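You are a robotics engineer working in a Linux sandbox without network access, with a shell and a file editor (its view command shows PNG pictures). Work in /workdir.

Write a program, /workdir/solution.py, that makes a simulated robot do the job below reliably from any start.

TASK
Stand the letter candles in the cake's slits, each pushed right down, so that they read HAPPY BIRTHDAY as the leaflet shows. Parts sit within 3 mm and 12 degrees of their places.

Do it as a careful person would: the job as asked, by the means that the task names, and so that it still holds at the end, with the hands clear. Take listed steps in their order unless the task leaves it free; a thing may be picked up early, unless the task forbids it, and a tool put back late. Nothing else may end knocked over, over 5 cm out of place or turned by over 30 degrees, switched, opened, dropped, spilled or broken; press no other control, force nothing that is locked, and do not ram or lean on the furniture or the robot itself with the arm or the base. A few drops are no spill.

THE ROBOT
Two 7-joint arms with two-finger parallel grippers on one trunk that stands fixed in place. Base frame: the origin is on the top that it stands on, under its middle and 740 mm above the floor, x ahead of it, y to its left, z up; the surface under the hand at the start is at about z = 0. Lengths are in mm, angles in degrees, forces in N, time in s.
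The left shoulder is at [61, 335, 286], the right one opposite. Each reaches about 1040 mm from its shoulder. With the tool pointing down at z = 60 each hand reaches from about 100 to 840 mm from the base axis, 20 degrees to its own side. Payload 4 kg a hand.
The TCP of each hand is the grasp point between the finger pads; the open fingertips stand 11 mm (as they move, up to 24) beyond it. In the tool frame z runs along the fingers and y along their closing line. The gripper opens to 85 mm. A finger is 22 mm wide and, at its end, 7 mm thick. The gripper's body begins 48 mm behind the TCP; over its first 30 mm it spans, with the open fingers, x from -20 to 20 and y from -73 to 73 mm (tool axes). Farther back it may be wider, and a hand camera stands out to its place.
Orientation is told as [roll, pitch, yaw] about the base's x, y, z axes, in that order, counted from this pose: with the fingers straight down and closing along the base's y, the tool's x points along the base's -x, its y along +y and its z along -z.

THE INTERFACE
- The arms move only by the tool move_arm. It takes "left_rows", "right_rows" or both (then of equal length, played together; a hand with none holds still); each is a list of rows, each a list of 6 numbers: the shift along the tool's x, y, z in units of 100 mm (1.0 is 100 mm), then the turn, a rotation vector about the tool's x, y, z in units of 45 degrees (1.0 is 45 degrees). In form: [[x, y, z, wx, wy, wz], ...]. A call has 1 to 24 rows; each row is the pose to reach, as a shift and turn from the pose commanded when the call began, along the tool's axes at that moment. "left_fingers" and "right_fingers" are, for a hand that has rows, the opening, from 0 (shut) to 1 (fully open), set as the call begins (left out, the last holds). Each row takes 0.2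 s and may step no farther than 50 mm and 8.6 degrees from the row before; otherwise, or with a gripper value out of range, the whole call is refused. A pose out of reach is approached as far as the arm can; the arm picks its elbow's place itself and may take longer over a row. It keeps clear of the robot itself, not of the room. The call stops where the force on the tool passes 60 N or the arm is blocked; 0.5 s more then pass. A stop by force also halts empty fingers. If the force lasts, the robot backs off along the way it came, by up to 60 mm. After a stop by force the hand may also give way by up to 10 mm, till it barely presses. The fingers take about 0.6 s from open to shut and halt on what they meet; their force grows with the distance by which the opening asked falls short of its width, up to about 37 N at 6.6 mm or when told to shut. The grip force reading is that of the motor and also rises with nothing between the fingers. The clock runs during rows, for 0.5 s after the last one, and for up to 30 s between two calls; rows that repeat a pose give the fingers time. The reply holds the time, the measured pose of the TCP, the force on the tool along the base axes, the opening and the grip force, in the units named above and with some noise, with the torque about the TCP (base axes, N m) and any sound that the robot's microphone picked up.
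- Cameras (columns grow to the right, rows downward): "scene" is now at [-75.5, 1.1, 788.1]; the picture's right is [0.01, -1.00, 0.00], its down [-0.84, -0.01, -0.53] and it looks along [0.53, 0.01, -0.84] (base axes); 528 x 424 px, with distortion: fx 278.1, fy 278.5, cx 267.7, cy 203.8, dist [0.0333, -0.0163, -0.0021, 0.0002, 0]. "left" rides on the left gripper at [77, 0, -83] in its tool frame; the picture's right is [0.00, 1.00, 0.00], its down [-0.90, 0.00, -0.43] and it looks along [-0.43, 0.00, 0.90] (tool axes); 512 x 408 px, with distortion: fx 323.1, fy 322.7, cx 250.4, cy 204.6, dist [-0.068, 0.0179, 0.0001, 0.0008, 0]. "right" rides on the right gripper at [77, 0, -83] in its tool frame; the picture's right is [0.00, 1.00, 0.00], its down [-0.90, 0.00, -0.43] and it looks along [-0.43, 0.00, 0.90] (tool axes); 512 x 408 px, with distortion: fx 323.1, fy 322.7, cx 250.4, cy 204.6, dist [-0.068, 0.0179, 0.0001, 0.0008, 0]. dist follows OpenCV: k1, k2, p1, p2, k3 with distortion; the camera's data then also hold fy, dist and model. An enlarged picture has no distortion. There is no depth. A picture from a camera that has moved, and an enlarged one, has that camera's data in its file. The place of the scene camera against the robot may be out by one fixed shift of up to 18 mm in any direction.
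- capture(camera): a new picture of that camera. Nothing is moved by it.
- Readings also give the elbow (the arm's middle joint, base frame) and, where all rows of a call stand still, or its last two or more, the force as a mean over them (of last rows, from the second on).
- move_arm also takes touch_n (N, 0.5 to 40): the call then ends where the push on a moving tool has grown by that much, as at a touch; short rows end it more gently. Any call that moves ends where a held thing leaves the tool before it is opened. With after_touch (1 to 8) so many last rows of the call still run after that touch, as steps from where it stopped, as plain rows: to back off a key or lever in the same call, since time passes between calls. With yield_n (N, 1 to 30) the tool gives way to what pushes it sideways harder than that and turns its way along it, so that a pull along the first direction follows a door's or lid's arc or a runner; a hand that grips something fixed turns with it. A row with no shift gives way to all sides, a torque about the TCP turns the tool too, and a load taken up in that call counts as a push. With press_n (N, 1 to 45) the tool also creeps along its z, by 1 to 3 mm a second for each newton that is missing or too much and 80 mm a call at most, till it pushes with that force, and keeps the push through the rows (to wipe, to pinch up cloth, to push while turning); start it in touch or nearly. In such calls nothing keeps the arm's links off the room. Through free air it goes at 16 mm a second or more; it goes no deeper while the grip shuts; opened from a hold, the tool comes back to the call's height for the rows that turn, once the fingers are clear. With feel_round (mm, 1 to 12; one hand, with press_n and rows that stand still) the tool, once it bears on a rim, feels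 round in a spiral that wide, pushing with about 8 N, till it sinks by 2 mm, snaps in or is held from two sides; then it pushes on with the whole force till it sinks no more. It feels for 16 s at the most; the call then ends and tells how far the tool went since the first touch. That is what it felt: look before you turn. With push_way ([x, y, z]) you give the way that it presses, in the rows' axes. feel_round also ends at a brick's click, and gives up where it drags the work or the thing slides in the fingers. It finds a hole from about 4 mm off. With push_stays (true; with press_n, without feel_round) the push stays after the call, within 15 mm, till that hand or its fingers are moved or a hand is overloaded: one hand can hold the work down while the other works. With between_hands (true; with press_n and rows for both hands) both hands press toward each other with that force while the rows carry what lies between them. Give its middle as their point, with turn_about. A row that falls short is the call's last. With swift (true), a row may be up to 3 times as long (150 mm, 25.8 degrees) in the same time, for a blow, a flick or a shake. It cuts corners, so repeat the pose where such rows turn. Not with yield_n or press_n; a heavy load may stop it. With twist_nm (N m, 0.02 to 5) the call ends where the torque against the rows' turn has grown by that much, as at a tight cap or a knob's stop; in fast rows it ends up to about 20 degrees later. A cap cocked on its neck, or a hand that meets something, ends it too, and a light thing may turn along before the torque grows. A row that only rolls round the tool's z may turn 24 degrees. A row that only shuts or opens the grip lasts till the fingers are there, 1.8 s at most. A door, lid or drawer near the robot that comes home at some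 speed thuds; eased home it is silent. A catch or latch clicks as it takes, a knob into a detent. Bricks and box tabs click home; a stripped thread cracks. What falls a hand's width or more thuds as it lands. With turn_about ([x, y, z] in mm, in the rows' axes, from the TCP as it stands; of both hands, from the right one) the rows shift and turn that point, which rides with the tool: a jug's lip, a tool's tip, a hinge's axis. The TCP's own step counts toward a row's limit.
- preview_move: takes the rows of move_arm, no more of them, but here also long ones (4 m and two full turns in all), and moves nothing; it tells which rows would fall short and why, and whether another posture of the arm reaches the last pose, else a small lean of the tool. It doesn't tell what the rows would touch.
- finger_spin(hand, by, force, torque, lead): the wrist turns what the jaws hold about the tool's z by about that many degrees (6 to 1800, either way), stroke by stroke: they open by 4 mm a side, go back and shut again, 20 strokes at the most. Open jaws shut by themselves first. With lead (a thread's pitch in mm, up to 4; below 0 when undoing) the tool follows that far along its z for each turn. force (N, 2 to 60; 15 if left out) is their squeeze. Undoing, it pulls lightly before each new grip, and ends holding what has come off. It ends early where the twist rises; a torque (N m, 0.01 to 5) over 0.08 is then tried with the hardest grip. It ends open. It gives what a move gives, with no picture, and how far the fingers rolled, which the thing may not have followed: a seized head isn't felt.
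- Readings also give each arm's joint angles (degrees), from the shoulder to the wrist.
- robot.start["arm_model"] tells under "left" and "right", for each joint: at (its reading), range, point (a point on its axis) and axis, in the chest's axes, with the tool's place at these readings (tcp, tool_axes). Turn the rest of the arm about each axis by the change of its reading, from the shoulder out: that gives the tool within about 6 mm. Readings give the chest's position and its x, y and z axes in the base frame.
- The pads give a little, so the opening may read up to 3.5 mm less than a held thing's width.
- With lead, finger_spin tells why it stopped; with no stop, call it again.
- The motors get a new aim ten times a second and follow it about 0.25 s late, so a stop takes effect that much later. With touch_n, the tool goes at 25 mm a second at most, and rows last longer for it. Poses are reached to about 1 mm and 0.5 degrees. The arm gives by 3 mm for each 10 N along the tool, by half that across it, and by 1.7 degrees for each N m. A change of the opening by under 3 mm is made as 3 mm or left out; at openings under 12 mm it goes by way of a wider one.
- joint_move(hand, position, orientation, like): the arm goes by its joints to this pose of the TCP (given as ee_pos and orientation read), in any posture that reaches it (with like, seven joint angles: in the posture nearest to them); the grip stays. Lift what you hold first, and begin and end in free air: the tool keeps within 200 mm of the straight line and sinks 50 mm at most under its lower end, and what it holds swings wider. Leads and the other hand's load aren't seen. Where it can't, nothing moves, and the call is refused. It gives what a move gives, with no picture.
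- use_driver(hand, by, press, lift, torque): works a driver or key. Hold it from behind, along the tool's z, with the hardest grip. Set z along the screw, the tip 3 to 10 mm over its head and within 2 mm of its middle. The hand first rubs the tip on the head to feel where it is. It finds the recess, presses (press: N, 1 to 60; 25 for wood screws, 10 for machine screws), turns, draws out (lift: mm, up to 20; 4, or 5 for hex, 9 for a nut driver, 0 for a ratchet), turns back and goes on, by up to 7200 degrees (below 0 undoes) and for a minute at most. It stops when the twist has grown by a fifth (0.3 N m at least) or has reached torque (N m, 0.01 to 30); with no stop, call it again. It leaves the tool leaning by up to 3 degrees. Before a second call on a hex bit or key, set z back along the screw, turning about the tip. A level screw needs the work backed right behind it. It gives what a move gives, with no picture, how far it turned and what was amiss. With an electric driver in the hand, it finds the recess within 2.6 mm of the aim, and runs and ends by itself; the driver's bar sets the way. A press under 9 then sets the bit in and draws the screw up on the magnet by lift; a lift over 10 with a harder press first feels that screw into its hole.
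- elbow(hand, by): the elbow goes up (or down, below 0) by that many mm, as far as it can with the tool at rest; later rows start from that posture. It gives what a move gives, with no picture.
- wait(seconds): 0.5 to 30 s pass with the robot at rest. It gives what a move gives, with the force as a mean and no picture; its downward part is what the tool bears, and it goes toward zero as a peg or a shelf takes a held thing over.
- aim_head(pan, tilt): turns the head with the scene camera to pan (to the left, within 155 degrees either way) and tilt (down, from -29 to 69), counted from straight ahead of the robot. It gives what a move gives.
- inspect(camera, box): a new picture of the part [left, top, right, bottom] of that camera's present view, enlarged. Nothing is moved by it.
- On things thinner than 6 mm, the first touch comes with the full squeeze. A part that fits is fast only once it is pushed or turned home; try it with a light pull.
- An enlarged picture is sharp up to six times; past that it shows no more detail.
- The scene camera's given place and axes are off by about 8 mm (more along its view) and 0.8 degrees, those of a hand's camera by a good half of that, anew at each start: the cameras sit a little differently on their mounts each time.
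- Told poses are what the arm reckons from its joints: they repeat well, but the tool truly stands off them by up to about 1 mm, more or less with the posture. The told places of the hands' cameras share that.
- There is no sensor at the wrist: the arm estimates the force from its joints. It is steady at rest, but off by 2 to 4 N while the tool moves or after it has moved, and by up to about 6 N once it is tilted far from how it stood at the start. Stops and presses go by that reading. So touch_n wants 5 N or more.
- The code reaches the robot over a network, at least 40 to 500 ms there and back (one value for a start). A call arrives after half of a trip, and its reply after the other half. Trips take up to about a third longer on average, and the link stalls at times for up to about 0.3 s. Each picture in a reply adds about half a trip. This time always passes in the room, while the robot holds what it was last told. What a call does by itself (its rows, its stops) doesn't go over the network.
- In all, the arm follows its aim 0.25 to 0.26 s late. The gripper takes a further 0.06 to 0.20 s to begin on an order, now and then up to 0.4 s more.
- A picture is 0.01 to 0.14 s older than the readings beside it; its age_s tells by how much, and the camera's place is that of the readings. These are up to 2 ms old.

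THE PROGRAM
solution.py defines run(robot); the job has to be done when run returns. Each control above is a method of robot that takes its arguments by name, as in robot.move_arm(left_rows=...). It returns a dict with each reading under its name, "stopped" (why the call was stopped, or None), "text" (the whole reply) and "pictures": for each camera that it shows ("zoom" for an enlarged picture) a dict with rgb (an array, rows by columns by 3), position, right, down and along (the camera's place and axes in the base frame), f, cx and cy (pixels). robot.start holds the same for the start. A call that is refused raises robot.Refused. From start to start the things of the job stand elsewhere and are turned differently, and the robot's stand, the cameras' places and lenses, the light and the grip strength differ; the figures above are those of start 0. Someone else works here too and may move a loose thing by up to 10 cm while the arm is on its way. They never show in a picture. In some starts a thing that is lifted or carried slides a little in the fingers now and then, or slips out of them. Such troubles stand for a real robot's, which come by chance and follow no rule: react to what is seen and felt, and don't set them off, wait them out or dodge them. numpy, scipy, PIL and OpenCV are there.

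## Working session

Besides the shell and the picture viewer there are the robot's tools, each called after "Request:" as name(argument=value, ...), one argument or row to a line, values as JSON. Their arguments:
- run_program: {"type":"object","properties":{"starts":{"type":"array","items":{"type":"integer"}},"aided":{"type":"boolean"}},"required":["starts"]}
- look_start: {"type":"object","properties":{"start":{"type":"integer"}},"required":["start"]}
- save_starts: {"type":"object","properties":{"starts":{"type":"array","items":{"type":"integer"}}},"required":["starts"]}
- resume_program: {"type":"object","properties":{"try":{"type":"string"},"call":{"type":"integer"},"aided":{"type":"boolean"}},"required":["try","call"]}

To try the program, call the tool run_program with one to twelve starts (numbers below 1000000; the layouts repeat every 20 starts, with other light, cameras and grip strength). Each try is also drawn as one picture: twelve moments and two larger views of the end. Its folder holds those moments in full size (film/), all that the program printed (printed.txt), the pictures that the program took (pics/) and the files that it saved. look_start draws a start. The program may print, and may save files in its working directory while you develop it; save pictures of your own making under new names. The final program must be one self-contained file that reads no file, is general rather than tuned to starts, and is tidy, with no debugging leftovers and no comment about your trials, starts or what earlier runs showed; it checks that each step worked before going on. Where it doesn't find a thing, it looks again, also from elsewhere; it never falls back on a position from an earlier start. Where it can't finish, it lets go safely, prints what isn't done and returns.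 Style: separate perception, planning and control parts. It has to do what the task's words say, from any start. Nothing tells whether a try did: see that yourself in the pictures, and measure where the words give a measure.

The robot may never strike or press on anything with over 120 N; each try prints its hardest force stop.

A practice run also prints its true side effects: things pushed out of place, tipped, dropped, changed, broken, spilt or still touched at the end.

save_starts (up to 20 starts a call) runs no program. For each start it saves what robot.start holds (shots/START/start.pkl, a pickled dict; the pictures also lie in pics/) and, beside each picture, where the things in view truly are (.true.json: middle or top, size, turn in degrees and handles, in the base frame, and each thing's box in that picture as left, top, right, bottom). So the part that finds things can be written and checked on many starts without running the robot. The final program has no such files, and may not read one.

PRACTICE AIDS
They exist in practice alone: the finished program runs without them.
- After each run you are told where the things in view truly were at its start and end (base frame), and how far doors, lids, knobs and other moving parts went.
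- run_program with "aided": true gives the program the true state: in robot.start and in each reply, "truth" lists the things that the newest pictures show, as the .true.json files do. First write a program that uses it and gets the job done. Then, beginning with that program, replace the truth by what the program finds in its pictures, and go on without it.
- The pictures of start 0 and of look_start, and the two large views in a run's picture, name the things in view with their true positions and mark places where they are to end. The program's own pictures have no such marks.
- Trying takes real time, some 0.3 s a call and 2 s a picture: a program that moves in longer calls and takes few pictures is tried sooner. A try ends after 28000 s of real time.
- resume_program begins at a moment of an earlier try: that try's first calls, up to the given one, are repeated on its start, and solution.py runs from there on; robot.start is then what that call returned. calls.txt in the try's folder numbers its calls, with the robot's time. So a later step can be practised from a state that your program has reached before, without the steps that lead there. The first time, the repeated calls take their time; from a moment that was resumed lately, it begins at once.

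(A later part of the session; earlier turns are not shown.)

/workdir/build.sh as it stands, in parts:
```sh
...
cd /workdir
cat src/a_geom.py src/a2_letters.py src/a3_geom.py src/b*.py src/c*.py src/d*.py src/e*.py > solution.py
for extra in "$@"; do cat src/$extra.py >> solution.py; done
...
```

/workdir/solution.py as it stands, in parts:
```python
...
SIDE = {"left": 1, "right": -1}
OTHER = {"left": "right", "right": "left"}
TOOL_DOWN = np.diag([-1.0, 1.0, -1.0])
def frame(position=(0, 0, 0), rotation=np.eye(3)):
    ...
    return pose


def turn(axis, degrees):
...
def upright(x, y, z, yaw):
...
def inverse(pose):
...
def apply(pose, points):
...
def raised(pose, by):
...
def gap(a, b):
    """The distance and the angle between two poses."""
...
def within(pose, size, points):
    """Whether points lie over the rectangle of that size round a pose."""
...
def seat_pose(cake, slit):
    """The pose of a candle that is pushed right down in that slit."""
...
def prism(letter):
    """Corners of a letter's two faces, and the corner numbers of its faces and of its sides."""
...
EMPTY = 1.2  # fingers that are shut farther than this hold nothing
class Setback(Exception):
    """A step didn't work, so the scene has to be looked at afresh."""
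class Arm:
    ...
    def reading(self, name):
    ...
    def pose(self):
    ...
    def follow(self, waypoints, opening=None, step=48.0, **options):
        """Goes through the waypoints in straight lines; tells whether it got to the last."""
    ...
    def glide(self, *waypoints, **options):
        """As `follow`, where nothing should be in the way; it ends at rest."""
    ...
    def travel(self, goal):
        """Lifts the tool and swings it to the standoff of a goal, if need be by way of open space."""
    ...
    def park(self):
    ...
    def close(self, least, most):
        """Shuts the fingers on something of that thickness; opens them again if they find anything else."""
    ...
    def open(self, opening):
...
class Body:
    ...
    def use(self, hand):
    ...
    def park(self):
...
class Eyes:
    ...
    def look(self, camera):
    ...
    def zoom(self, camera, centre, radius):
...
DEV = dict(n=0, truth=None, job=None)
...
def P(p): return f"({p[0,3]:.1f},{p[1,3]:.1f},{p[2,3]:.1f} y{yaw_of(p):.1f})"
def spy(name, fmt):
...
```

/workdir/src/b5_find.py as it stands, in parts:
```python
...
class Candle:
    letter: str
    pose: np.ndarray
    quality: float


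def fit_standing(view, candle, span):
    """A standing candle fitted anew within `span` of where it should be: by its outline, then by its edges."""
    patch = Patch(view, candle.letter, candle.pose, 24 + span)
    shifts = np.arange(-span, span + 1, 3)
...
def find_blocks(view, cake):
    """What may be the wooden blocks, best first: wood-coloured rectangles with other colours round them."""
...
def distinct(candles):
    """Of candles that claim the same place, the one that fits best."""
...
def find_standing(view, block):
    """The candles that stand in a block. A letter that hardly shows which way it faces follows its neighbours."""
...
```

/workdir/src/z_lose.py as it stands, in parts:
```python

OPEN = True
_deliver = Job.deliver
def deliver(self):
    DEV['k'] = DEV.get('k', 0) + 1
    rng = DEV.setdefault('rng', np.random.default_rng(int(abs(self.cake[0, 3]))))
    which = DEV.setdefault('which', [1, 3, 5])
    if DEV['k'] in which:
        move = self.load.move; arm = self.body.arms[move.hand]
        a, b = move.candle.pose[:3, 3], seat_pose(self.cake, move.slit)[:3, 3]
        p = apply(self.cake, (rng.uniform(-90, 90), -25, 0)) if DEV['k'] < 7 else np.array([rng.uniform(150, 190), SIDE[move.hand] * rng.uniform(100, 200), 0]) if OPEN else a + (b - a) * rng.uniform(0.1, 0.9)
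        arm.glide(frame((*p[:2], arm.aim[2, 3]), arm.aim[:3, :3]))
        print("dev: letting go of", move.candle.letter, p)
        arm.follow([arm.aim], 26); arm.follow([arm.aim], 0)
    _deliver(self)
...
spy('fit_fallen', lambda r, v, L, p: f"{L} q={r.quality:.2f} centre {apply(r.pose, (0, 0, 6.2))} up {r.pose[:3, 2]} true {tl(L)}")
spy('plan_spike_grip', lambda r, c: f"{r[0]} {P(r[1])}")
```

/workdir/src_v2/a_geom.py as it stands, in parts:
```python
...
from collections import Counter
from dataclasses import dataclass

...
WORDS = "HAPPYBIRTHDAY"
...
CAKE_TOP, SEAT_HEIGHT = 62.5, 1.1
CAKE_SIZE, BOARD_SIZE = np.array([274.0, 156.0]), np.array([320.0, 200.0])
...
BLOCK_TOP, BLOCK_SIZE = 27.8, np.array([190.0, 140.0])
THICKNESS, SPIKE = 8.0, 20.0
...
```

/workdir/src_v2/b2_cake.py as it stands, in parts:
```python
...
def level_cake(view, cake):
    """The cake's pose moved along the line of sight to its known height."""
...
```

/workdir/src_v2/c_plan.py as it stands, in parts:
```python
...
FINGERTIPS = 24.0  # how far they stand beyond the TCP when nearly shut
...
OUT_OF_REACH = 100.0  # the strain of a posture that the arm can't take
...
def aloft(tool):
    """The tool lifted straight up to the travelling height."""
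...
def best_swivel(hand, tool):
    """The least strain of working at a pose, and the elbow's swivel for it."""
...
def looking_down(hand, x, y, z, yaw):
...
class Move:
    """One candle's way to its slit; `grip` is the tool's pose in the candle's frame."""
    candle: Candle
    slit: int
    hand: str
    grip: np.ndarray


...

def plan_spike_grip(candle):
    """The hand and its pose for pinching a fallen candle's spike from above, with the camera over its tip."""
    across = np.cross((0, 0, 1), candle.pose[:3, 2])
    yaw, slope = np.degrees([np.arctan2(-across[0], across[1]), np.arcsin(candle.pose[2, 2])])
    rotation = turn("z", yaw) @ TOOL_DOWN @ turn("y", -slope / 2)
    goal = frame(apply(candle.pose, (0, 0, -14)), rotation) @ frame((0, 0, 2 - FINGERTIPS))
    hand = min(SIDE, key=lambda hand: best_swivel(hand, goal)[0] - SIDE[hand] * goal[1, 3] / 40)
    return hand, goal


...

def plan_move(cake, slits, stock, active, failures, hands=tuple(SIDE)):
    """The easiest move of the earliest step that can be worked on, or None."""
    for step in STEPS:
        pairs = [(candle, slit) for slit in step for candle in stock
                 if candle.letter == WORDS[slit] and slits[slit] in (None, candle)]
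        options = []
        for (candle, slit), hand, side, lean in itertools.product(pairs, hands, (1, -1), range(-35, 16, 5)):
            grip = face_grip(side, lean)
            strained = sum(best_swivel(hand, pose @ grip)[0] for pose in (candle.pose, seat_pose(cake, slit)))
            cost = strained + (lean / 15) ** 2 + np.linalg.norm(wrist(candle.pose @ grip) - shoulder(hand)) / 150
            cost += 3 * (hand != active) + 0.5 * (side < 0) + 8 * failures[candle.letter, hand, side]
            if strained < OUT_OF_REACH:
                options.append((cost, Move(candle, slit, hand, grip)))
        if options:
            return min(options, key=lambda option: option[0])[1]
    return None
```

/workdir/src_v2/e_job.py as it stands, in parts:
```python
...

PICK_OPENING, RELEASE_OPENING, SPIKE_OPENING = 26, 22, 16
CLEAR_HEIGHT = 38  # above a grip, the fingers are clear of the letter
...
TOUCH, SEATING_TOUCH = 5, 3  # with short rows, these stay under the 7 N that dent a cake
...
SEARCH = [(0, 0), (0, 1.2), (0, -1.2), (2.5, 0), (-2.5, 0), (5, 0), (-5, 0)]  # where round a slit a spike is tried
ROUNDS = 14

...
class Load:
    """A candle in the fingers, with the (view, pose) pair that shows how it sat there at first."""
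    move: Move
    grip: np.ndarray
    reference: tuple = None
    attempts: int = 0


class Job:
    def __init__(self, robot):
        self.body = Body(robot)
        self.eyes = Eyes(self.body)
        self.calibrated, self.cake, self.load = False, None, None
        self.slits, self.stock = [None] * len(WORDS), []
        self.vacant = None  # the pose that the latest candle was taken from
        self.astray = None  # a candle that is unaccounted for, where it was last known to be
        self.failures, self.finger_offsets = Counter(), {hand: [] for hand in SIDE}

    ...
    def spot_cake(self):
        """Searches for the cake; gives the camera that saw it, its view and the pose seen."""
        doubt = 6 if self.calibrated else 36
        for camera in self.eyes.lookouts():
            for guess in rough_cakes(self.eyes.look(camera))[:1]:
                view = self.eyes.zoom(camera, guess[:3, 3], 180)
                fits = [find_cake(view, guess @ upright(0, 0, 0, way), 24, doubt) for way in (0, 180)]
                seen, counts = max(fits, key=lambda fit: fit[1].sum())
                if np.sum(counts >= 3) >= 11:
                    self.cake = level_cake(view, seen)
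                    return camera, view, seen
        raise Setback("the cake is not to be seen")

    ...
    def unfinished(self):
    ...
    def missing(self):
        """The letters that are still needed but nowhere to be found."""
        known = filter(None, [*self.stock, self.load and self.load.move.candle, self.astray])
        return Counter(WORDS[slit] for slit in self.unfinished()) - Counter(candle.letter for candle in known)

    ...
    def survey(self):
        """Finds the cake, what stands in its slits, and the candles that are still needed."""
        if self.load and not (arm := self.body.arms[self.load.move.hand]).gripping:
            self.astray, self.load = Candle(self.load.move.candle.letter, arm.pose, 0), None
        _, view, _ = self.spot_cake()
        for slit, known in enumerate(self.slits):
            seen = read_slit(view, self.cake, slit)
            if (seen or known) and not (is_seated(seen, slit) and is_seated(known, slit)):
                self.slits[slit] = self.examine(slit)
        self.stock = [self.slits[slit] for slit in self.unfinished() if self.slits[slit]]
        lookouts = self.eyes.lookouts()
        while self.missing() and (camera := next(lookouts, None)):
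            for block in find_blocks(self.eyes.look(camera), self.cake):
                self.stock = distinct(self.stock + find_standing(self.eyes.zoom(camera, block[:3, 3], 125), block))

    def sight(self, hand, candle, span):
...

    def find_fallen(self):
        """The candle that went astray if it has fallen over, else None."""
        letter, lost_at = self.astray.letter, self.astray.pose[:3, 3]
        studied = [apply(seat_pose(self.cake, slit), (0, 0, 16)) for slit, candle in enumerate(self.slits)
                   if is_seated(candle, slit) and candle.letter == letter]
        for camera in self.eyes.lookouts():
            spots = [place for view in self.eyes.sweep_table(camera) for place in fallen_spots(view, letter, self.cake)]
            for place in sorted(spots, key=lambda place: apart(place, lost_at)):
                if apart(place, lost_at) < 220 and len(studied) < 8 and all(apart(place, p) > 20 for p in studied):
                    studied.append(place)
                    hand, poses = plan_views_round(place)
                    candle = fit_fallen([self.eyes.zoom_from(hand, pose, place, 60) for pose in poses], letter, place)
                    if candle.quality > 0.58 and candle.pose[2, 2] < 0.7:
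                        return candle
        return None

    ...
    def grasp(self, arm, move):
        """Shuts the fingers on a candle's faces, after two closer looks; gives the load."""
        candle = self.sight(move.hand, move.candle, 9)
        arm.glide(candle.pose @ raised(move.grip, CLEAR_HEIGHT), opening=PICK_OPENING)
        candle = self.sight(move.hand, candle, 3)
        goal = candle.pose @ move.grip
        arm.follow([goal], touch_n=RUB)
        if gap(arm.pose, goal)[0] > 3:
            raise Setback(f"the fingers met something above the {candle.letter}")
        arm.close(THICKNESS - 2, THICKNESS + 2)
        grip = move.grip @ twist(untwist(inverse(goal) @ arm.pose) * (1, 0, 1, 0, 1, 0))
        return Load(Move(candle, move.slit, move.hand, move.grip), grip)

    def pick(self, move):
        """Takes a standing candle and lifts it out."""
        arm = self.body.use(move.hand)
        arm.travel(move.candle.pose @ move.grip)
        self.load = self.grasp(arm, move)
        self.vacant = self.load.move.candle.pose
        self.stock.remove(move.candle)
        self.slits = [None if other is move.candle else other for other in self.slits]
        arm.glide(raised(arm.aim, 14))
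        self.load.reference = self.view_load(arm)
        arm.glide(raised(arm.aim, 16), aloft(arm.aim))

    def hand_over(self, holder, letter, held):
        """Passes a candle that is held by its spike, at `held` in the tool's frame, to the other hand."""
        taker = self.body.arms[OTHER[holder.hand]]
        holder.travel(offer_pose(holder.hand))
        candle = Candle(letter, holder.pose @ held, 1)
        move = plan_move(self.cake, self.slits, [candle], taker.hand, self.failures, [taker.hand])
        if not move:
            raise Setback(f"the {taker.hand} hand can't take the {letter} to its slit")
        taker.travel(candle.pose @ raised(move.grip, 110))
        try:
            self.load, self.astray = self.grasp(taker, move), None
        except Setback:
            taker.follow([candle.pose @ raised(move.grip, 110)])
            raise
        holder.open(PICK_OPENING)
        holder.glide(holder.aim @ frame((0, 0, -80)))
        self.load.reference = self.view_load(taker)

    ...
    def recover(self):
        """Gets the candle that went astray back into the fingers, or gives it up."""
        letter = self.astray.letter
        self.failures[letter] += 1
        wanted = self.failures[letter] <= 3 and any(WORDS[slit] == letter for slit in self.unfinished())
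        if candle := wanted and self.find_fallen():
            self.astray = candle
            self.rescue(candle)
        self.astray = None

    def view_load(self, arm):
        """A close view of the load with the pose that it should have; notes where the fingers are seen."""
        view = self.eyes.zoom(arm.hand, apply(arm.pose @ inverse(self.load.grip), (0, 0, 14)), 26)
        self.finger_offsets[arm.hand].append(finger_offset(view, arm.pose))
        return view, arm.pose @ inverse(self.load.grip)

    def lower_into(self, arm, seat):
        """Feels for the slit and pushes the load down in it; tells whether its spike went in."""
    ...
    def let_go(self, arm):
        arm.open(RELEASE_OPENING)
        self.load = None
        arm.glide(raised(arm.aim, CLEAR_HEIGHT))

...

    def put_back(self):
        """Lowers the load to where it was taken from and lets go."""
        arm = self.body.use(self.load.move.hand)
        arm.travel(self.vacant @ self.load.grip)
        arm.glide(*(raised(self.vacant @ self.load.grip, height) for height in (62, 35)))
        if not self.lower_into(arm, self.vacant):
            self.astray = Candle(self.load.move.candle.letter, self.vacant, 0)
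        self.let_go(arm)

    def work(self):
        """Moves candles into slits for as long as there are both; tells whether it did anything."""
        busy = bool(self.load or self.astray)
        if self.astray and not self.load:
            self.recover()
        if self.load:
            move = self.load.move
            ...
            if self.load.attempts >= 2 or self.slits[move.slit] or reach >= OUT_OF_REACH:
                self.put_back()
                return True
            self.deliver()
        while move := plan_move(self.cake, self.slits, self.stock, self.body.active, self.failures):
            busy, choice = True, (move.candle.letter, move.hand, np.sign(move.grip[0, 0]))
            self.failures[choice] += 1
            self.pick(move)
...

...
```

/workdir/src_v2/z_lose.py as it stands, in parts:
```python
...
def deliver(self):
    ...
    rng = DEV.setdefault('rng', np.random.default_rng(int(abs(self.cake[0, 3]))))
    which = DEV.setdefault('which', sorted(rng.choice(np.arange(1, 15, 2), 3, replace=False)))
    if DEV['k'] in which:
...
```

View /workdir/my/m.png

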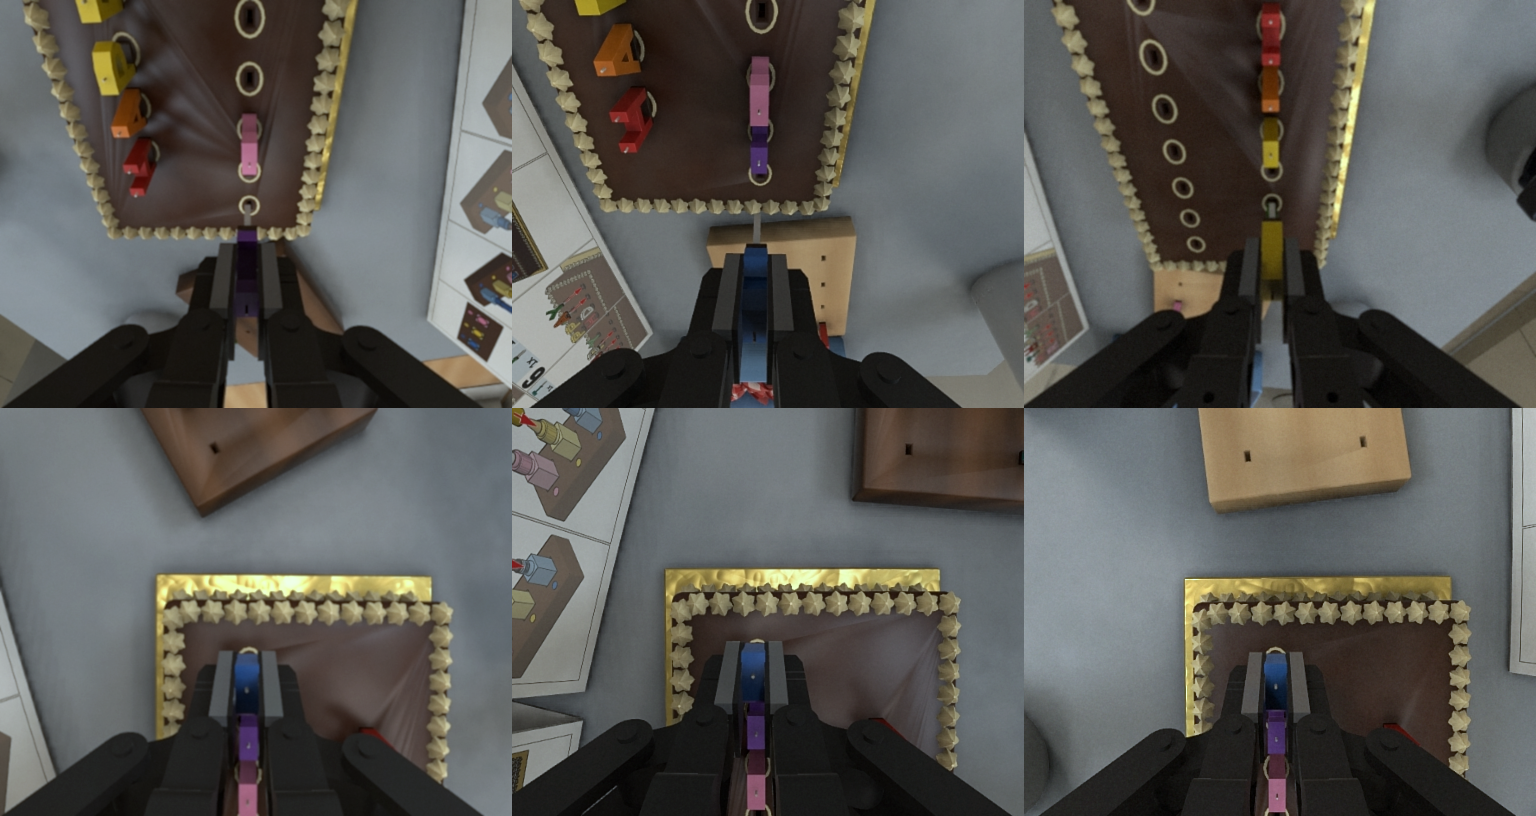

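```bash
cd /workdir && python - <<'EOF'
def sub(p,*pairs):
    s=open(p).read()
    for a,b in pairs:
        assert s.count(a)==1,(p,a,s.count(a))
        s=s.replace(a,b)
    open(p,'w').write(s)
def between(p,a,b,new):
    s=open(p).read(); i=s.index(a); j=s.index(b,i)
    open(p,'w').write(s[:i]+new+s[j:])

sub('src/b5_find.py',('''    pose: np.ndarray
    quality: float
''','''    pose: np.ndarray
    quality: float = 0.0

    @property
    def fallen(self):
        return self.pose[2, 2] < 0.95
'''))
between('src/c_plan.py','def plan_spike_grip','def plan_move','')
sub('src/c_plan.py',('''    candle: Candle
    slit: int
''','''    candle: Candle
    slit: int | None
'''),('''"""One candle's way to its slit; `grip` is the tool's pose in the candle's frame."""''','''"""One candle's way to its slit, or to none yet; `grip` is the tool's pose in the candle's frame."""'''))
open('src/c_plan.py','a').write('''

# ================================================================ planning: a fallen candle

SPIKE_HOLDS, LETTER_HOLDS = (-14, -19), (14, 22, 30, 4)  # where along a fallen candle it may be pinched
FINGER_SPREAD = ((0, 7), (8, 9), (16, 12), (25, 18), (35, 26), (50, 40), (72, 60))  # a finger's bulk, from its tip up


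def tops(cake, blocks, standing):
    """The tops of all that stands on the table, as poses with their sizes."""
    return [(raised(cake, 1), CAKE_SIZE), (raised(cake, 3 - CAKE_TOP), BOARD_SIZE),
            *((block, BLOCK_SIZE) for block in blocks), *((raised(pose, 32), (25, 11)) for pose in standing)]


def headroom(tool, opening, obstacles):
    """How far the open fingers stay above the tops that are under them."""
    points = apply(tool, [(x, side * (opening / 2 + share * bulk), FINGERTIPS - up) for up, bulk in FINGER_SPREAD
                          for x in (-11, 0, 11) for side in (1, -1) for share in (0, 0.5, 1)])
    return min(np.min(points[within(top, size, points), 2] - top[2, 3], initial=99) for top, size in obstacles)


def plan_rescue(candle, obstacles):
    """A pinch from above across a fallen candle, by its spike if there is room; also the opening for it."""
    across = np.cross((0, 0, 1), candle.pose[:3, 2])
    yaw, slope = np.degrees([np.arctan2(-across[0], across[1]), np.arcsin(candle.pose[2, 2])])
    options = []
    for (rank, along), hand, way in itertools.product(enumerate(SPIKE_HOLDS + LETTER_HOLDS), SIDE, (0, 180)):
        rotation = turn("z", yaw) @ TOOL_DOWN @ turn("y", -slope / 2 * (along < 0)) @ turn("z", way)
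        goal = frame(apply(candle.pose, (0, 0, along)), rotation) @ frame((0, 0, 2 - FINGERTIPS))
        corners = apply(inverse(goal) @ candle.pose, prism(candle.letter)[0])
        opening = 16 if along < 0 else 8 + np.ptp(corners[:, 1])
        strained = best_swivel(hand, goal)[0]
        if headroom(goal, opening, obstacles) > -3 and strained < OUT_OF_REACH and (along > 0 or way == 0):
            cost = 30 * (along > 0) + rank + strained - SIDE[hand] * goal[1, 3] / 40
            options.append((cost, Move(candle, None, hand, inverse(candle.pose) @ goal), opening))
    return min(options, key=lambda option: option[0], default=(None,) * 3)[1:]


def plan_lay_down(move, blocks):
    """A pose for a fallen candle, as it is tilted now, in the free lane between a block's two rows."""
    candle = move.candle
    lowest = apply(candle.pose, [*prism(candle.letter)[0], (0, 0, -SPIKE)])[:, 2].min()
    heading = np.degrees(np.arctan2(candle.pose[1, 2], candle.pose[0, 2]))
    lying = frame((0, 0, candle.pose[2, 3] - lowest), turn("z", -heading) @ candle.pose[:3, :3])
    poses = [block @ upright(x, 0, 0, way) @ lying for block in blocks for x in (0, -45, 45) for way in (0, 180)]
    return min(poses, key=lambda pose: best_swivel(move.hand, pose @ move.grip)[0], default=candle.pose)


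def offer_poses(hand):
    """Where a hand that holds a spike goes, and how it then turns the letter up and toward the other hand."""
    level = looking_down(hand, 320, 0, 260, -90)
    return level, level @ frame(rotation=turn("y", -45))
''')
sub('src/b2_cake.py',)
p='src/e_job.py'
sub(p,('PICK_OPENING, RELEASE_OPENING, SPIKE_OPENING = 26, 22, 16','PICK_OPENING, RELEASE_GAP = 26, 14'),
('ROUNDS = 14','ROUNDS, RESCUES = 20, 4  # how often the scene is looked at afresh, and a letter is picked off the ground, at most'),
('''    """A candle in the fingers, with the (view, pose) pair that shows how it sat there at first."""
    move: Move
    grip: np.ndarray
''','''    """A candle in the fingers, the pose to put it down at, and the (view, pose) pair of how it sat there at first."""
    move: Move
    grip: np.ndarray
    home: np.ndarray
'''),
('''        self.astray = None  # a candle that is unaccounted for, where it was last known to be
''','''        self.astray = []  # candles that are lost or have fallen over, where they were last known to be
'''),
('''                    self.cake = level_cake(view, seen)
''','''                    sunk = self.calibrated and seen[2, 3] < CAKE_TOP - 1.2
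                    self.cake = seen if sunk else level_cake(view, seen)
'''),
('''self.load and self.load.move.candle, self.astray])''','''*self.astray, self.load and self.load.move.candle])'''),
('''            self.astray, self.load = Candle(self.load.move.candle.letter, arm.pose, 0), None
''','''            self.astray.append(Candle(self.load.move.candle.letter, frame(arm.pose[:3, 3])))
            self.load = None
'''),
('''                self.stock = distinct(self.stock + find_standing(self.eyes.zoom(camera, block[:3, 3], 125), block))
''','''                found = find_standing(self.eyes.zoom(camera, block[:3, 3], 125), block)
                self.stock = distinct(self.stock + [candle for candle in found if not self.lies_there(candle)])
                if not self.missing():
                    break

    def lies_there(self, candle):
        """Whether what looks like a standing candle is known to be a fallen one."""
        return any(other.fallen and other.letter == candle.letter and gap(other.pose, candle.pose)[0] < 30
                   for other in self.astray)
'''),
('''    def find_fallen(self):
        """The candle that went astray if it has fallen over, else None."""
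        letter, lost_at = self.astray.letter, self.astray.pose[:3, 3]
''','''    def find_fallen(self, lost):
        """A candle that went astray if it has fallen over, else None."""
        letter, lost_at = lost.letter, lost.pose[:3, 3]
'''),
('candle.quality > 0.58 and candle.pose[2, 2] < 0.7','candle.quality > 0.58 and candle.fallen'),
('''        return Load(Move(candle, move.slit, move.hand, move.grip), grip)
''','''        return Load(Move(candle, move.slit, move.hand, move.grip), grip, candle.pose)
'''),
('self.vacant = self.load.move.candle.pose','self.vacant = self.load.home'),
('''        arm.open(RELEASE_OPENING)
''','''        arm.open(arm.reading("finger_gap") + RELEASE_GAP)
'''),
('''            self.astray = candle
            raise Setback(f"the {WORDS[slit]} doesn't look seated")''','''            self.astray.append(candle)
            raise Setback(f"the {WORDS[slit]} doesn't look seated")'''),
)
between(p,'    def hand_over','    def view_load','''    def hand_over(self, holder):
        """Passes a load that is held by its spike to the other hand."""
        taker, letter = self.body.arms[OTHER[holder.hand]], self.load.move.candle.letter
        level, tilted = offer_poses(holder.hand)
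        holder.travel(level)
        holder.glide(tilted)
        candle = Candle(letter, holder.pose @ inverse(self.load.grip))
        move = plan_move(self.cake, self.slits, [candle], taker.hand, self.failures, [taker.hand])
        if not move:
            raise Setback(f"the {taker.hand} hand can't take the {letter} to its slit")
        taker.travel(candle.pose @ raised(move.grip, 110))
        try:
            self.load = replace(self.grasp(taker, move), home=self.vacant)
        except Setback:
            taker.follow([candle.pose @ raised(move.grip, 110)])
            raise
        holder.open(PICK_OPENING)
        holder.glide(holder.aim @ frame((0, 0, -80)))
        self.load.reference = self.view_load(taker)

    def rescue(self, candle):
        """Lifts a fallen candle: by its spike for the other hand to take, else to lay it down where there is room."""
        self.body.park()
        blocks = find_blocks(self.eyes.look("scene"), self.cake)[:2]
        self.stock = [other for other in self.stock if not self.lies_there(other)]
        standing = [seat_pose(self.cake, slit) for slit, other in enumerate(self.slits) if other]
        move, opening = plan_rescue(candle, tops(self.cake, blocks, standing + [other.pose for other in self.stock]))
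        if not move:
            raise Setback(f"there is no room to take the fallen {candle.letter}")
        arm, goal = self.body.use(move.hand), candle.pose @ move.grip
        arm.travel(goal)
        arm.glide(goal @ frame((0, 0, -45)), opening=opening)
        arm.follow([goal], step=1.3, touch_n=TOUCH)
        if gap(arm.pose, goal)[0] > 3.5:
            raise Setback(f"the fingers can't get at the fallen {candle.letter}")
        arm.close(EMPTY, opening - 2)
        self.astray.remove(candle)
        self.load = Load(move, inverse(candle.pose) @ arm.pose, plan_lay_down(move, blocks))
        arm.glide(aloft(arm.aim))
        if apply(move.grip, (0, 0, FINGERTIPS))[2] < 0:
            self.hand_over(arm)

    def recover(self, lost):
        """Looks for a candle that went astray, and takes it up if it has fallen over."""
        self.failures[lost.letter] += 1
        wanted = any(WORDS[slit] == lost.letter for slit in self.unfinished())
        candle = wanted and self.find_fallen(lost)
        self.astray.remove(lost)
        if candle:
            self.astray.append(candle)
            self.rescue(candle)

''')
between(p,'    def put_back','        while move := plan_move','''    def put_down(self):
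        """Lowers a load that can't go into its slit to its home, and lets go."""
        load = self.load
        arm, left = self.body.use(load.move.hand), Candle(load.move.candle.letter, load.home)
        arm.travel(load.home @ load.grip)
        arm.glide(*(raised(load.home @ load.grip, height) for height in (62, 35)))
        if left.fallen:
            arm.follow([load.home @ load.grip], step=1.3, touch_n=TOUCH)
        if left.fallen or not self.lower_into(arm, load.home):
            self.astray.append(left)
        self.let_go(arm)

    def deliverable(self):
        """Whether the load's slit is free, within reach and still worth a try."""
        move = self.load.move
        return (move.slit is not None and not self.slits[move.slit] and self.load.attempts < 2
                and best_swivel(move.hand, seat_pose(self.cake, move.slit) @ move.grip)[0] < OUT_OF_REACH)

    def work(self):
        """Moves candles into slits for as long as there are both; tells whether it did anything."""
        lost = next((candle for candle in self.astray if self.failures[candle.letter] < RESCUES), None)
        busy = bool(self.load or lost)
        if lost and not self.load:
            self.recover(lost)
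        if self.load:
            if not self.deliverable():
                self.put_down()
                return True
            self.deliver()
''')
sub(p,('                self.put_back()\n            self.body.park()','                self.put_down()\n            self.body.park()'))
sub('src/a_geom.py',('from dataclasses import dataclass','from dataclasses import dataclass, replace'))
sub('src/z_lose.py',('''spy('plan_spike_grip', lambda r, c: f"{r[0]} {P(r[1])}")''','''spy('plan_rescue', lambda r, c, o: f"{r[0] and (r[0].hand, apply(r[0].grip, (0, 0, 24)))} {r[1]}")
spy('plan_lay_down', lambda r, m, b: f"{P(r)} up {r[:3, 2]}")'''),('OPEN = True','OPEN = False'),("if DEV['k'] < 7 else","if OPEN and DEV['k'] < 7 else"),('''DEV.setdefault('which', [1, 3, 5])''','''DEV.setdefault('which', sorted(rng.choice(np.arange(1, 15, 2), 3, replace=False)))'''))
EOF
./build.sh z_dev z_lose && python -m pyflakes solution.py 2>/dev/null | head; sed -n '/def work/,/return busy/p' src/e_job.py
```

```text
1477 solution.py
    def work(self):
        """Moves candles into slits for as long as there are both; tells whether it did anything."""
        lost = next((candle for candle in self.astray if self.failures[candle.letter] < RESCUES), None)
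        busy = bool(self.load or lost)
        if lost and not self.load:
            self.recover(lost)
        if self.load:
            if not self.deliverable():
                self.put_down()
                return True
            self.deliver()
        while move := plan_move(self.cake, self.slits, self.stock, self.body.active, self.failures):
            busy, choice = True, (move.candle.letter, move.hand, np.sign(move.grip[0, 0]))
            self.failures[choice] += 1
            self.pick(move)
            self.deliver()
            self.failures[choice] -= 1
        return busy
```

Request:
run_program(
  starts=[0,2,6],
  aided=true,
)

```text
start 0: the program ran to its end; ended at 999 s after 569 calls; force stops 0; side effects: none; picture: runs/019_start0/film.png
truly, at the start (base frame, mm): birthday cake middle [407.0, -11.0, 34.0], turned -85.0 degrees; red letter candle middle [387.0, 341.0, 34.0], turned -92.0 degrees; yellow letter candle middle [386.0, 297.0, 34.0], turned -92.0 degrees; pink letter candle middle [384.0, 253.0, 34.0], turned -92.0 degrees; green letter candle middle [383.0, 209.0, 34.0], turned -92.0 degrees; red letter candle middle [307.0, 343.0, 34.0], turned -92.0 degrees; blue letter candle middle [306.0, 299.0, 34.0], turned -92.0 degrees; orange letter candle middle [304.0, 256.0, 34.0], turned -92.0 degrees; yellow letter candle middle [393.0, -268.0, 34.0], turned -102.0 degrees; white letter candle middle [384.0, -312.0, 34.0], turned -102.0 degrees; purple letter candle middle [375.0, -355.0, 34.0], turned -102.0 degrees; orange letter candle middle [366.0, -398.0, 34.0], turned -102.0 degrees; teal letter candle middle [315.0, -252.0, 34.0], turned -102.0 degrees; green letter candle middle [306.0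, -295.0, 34.0], turned -102.0 degrees; candle leaflet middle [637.0, 207.0, 133.0], turned -90.0 degrees; beech candle block middle [345.0, 276.0, 14.0], turned -92.0 degrees
truly, at the end (base frame, mm): birthday cake middle [407.0, -10.0, 34.0], turned -85.0 degrees; red letter candle middle [433.0, 52.0, 70.0], turned -85.0 degrees; yellow letter candle middle [438.0, -7.0, 70.0], turned -85.0 degrees; pink letter candle middle [371.0, 31.0, 70.0], turned -84.0 degrees; green letter candle middle [385.0, -118.0, 70.0], turned -85.0 degrees; red letter candle middle [376.0, -28.0, 70.0], turned -84.0 degrees; blue letter candle middle [365.0, 91.0, 70.0], turned -85.0 degrees; orange letter candle middle [382.0, -88.0, 70.0], turned -85.0 degrees; yellow letter candle middle [441.0, -37.0, 70.0], turned -85.0 degrees; white letter candle middle [406.0, -178.0, 9.0], turned -82.0 degrees; purple letter candle middle [368.0, 61.0, 70.0], turned -85.0 degrees; orange letter candle middle [436.0, 22.0, 70.0], turned -85.0 degrees; teal letter candle middle [373.0, 1.0, 70.0], turned -85.0 degrees; green letter candle middle [444.0, -67.0, 70.0], turned -85.0 degrees; teal t-shirt middle [429.0, -655.0, 35.0], its own corners (two of the hem, then the upper outer ends) [[510.0, -659.0, 2.0], [434.0, -678.0, 1.0], [413.0, -556.0, 1.0], [490.0, -728.0, 3.0]], the middle of its top edge [337.0, -602.0, 2.0], 17% lying open; red tea towel middle [367.0, 496.0, 23.0], its own corners [[250.0, 566.0, 35.0], [275.0, 414.0, 53.0], [469.0, 424.0, 39.0], [486.0, 561.0, 16.0]], 21% lying open
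111 dev: letting go of P [395.2 243.   34.2]
113 Looking again: the candle is not in the fingers.
186 REFUSED joint_move it found no way there; nothing moved {'hand': 'right', 'position': [437.46930538312415, -8.611051808835018, 180.0], 'orientation': [0.0, -0.027713329557817756, 95.44779536777199], 'like': [40.397910869687536, 31.788356400106668, -0.0, 87.57813808317721, -0.02606859996940297, 60.617632109444585, -124.93732846447783]}
188 REFUSED joint_move it found no way there; nothing moved {'hand': 'right', 'position': [437.46930538312415, -8.611051808835018, 180.0], 'orientation': [0.0, -0.027713329557817756, 95.44779536777199], 'like': [40.397910869687536, 31.788356400106668, -0.0, 87.57813808317721, -0.02606859996940297, 60.617632109444585, -124.93732846447783]}
188 Looking again: the right arm finds no way.
332 dev: letting go of D [ 379.6 -175.3   47. ]
334 Looking again: the candle is not in the fingers.
358 Looking again: there is no room to take the fallen D.
379 Looking again: there is no room to take the fallen D.
400 Looking again: there is no room to take the fallen D.
421 Looking again: there is no room to take the fallen D.
458 dev: letting go of H [360.5  52.2  55.8]
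460 Looking again: the candle is not in the fingers.
569 Not done: D (slit 11).

start 2: the program ran to its end; ended at 948 s after 530 calls; force stops 0; side effects: none; picture: runs/019_start2/film.png
truly, at the start (base frame, mm): birthday cake middle [354.0, -64.0, 34.0], turned -99.0 degrees; red letter candle middle [376.0, 292.0, 34.0], turned -94.0 degrees; yellow letter candle middle [373.0, 248.0, 34.0], turned -94.0 degrees; pink letter candle middle [369.0, 203.0, 34.0], turned -94.0 degrees; green letter candle middle [366.0, 160.0, 34.0], turned -94.0 degrees; red letter candle middle [296.0, 298.0, 34.0], turned -94.0 degrees; blue letter candle middle [293.0, 254.0, 34.0], turned -94.0 degrees; orange letter candle middle [290.0, 210.0, 34.0], turned -94.0 degrees; yellow letter candle middle [381.0, -333.0, 34.0], turned -92.0 degrees; white letter candle middle [379.0, -378.0, 34.0], turned -92.0 degrees; purple letter candle middle [378.0, -421.0, 34.0], turned -92.0 degrees; orange letter candle middle [376.0, -465.0, 34.0], turned -92.0 degrees; teal letter candle middle [301.0, -330.0, 34.0], turned -92.0 degrees; green letter candle middle [299.0, -374.0, 34.0], turned -92.0 degrees; icing leaflet middle [637.0, -303.0, 133.0], turned -90.0 degrees; candle leaflet middle [622.0, 165.0, 133.0], turned -91.0 degrees
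truly, at the end (base frame, mm): birthday cake middle [354.0, -65.0, 34.0], turned -99.0 degrees; red letter candle middle [395.0, -10.0, 70.0], turned 81.0 degrees; yellow letter candle middle [381.0, -99.0, 70.0], turned -99.0 degrees; pink letter candle middle [329.0, -16.0, 70.0], turned -99.0 degrees; green letter candle middle [376.0, -129.0, 70.0], turned 81.0 degrees; red letter candle middle [320.0, -75.0, 70.0], turned -98.0 degrees; blue letter candle middle [338.0, 43.0, 70.0], turned -99.0 degrees; orange letter candle middle [311.0, -134.0, 70.0], turned -98.0 degrees; yellow letter candle middle [385.0, -69.0, 70.0], turned -99.0 degrees; white letter candle middle [316.0, -104.0, 70.0], turned -99.0 degrees; purple letter candle middle [333.0, 14.0, 70.0], turned -99.0 degrees; orange letter candle middle [390.0, -40.0, 70.0], turned -99.0 degrees; teal letter candle middle [324.0, -45.0, 70.0], turned -99.0 degrees; green letter candle middle [307.0, -164.0, 70.0], turned -98.0 degrees; teal t-shirt middle [429.0, -705.0, 35.0], its own corners (two of the hem, then the upper outer ends) [[510.0, -709.0, 2.0], [434.0, -728.0, 1.0], [413.0, -606.0, 1.0], [490.0, -778.0, 3.0]], the middle of its top edge [337.0, -652.0, 2.0], 17% lying open; red tea towel middle [367.0, 446.0, 23.0], its own corners [[250.0, 516.0, 35.0], [275.0, 364.0, 53.0], [469.0, 374.0, 39.0], [486.0, 511.0, 16.0]], 21% lying open
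61 dev: letting go of H [388.9  83.2  52.6]
63 Looking again: the candle is not in the fingers.
184 dev: letting go of Y [371.2  26.7  44.5]
186 Looking again: the candle is not in the fingers.
303 dev: letting go of R [361.1 158.6  35.4]
305 Looking again: the candle is not in the fingers.
336 Looking again: the candle is not in the fingers.
530 All candles are seated: HAPPY BIRTHDAY.

start 6: the program ran to its end; ended at 1280 s after 650 calls; force stops 0; side effects: none; picture: runs/019_start6/film.png
truly, at the start (base frame, mm): birthday cake middle [373.0, 21.0, 34.0], turned -93.0 degrees; red letter candle middle [383.0, 380.0, 34.0], turned -100.0 degrees; yellow letter candle middle [375.0, 337.0, 34.0], turned -100.0 degrees; pink letter candle middle [368.0, 293.0, 34.0], turned -100.0 degrees; green letter candle middle [360.0, 250.0, 34.0], turned -100.0 degrees; red letter candle middle [304.0, 394.0, 34.0], turned -100.0 degrees; blue letter candle middle [296.0, 350.0, 34.0], turned -100.0 degrees; orange letter candle middle [289.0, 307.0, 34.0], turned -100.0 degrees; yellow letter candle middle [376.0, -239.0, 34.0], turned -82.0 degrees; white letter candle middle [382.0, -283.0, 34.0], turned -82.0 degrees; purple letter candle middle [388.0, -326.0, 34.0], turned -82.0 degrees; orange letter candle middle [394.0, -370.0, 34.0], turned -82.0 degrees; teal letter candle middle [297.0, -250.0, 34.0], turned -82.0 degrees; green letter candle middle [303.0, -294.0, 34.0], turned -82.0 degrees; icing leaflet middle [637.0, -203.0, 133.0], turned -90.0 degrees; candle leaflet middle [607.0, 256.0, 133.0], turned -90.0 degrees
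truly, at the end (base frame, mm): birthday cake middle [373.0, 21.0, 34.0], turned -93.0 degrees; red letter candle middle [408.0, 79.0, 70.0], turned -93.0 degrees; yellow letter candle middle [404.0, -11.0, 70.0], turned -91.0 degrees; pink letter candle middle [344.0, 67.0, 70.0], turned -93.0 degrees; green letter candle middle [370.0, -25.0, 68.0], turned -96.0 degrees; red letter candle middle [341.0, 7.0, 70.0], turned -93.0 degrees; blue letter candle middle [347.0, 127.0, 70.0], turned -93.0 degrees; orange letter candle middle [338.0, -53.0, 70.0], turned -93.0 degrees; yellow letter candle middle [405.0, 20.0, 70.0], turned -93.0 degrees; white letter candle middle [339.0, -23.0, 70.0], turned -93.0 degrees; purple letter candle middle [345.0, 97.0, 70.0], turned -93.0 degrees; orange letter candle middle [407.0, 49.0, 70.0], turned -93.0 degrees; teal letter candle middle [324.0, -195.0, 4.0], turned -82.0 degrees; green letter candle middle [402.0, -40.0, 70.0], turned -93.0 degrees; red tea towel middle [367.0, 546.0, 23.0], its own corners [[250.0, 616.0, 35.0], [275.0, 464.0, 53.0], [469.0, 474.0, 39.0], [486.0, 611.0, 16.0]], 21% lying open; blue washing tub middle [368.0, 542.0, 33.0], turned -90.0 degrees
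160 dev: letting go of P [379.4 275.6  34. ]
162 Looking again: the candle is not in the fingers.
318 dev: letting go of T [ 304.7 -197.    34.5]
320 Looking again: the candle is not in the fingers.
343 Looking again: there is no room to take the fallen T.
363 Looking again: there is no room to take the fallen T.
383 Looking again: there is no room to take the fallen T.
403 Looking again: there is no room to take the fallen T.
440 dev: letting go of Y [340.6 -19.6  56.9]
442 Looking again: the candle is not in the fingers.
531 Looking again: the fingers didn't shut on the candle as they should.
571 Looking again: the fingers didn't shut on the candle as they should.
613 Looking again: the T is not where it stood.
650 Not done: T (slit 9), Y (slit 13).
```

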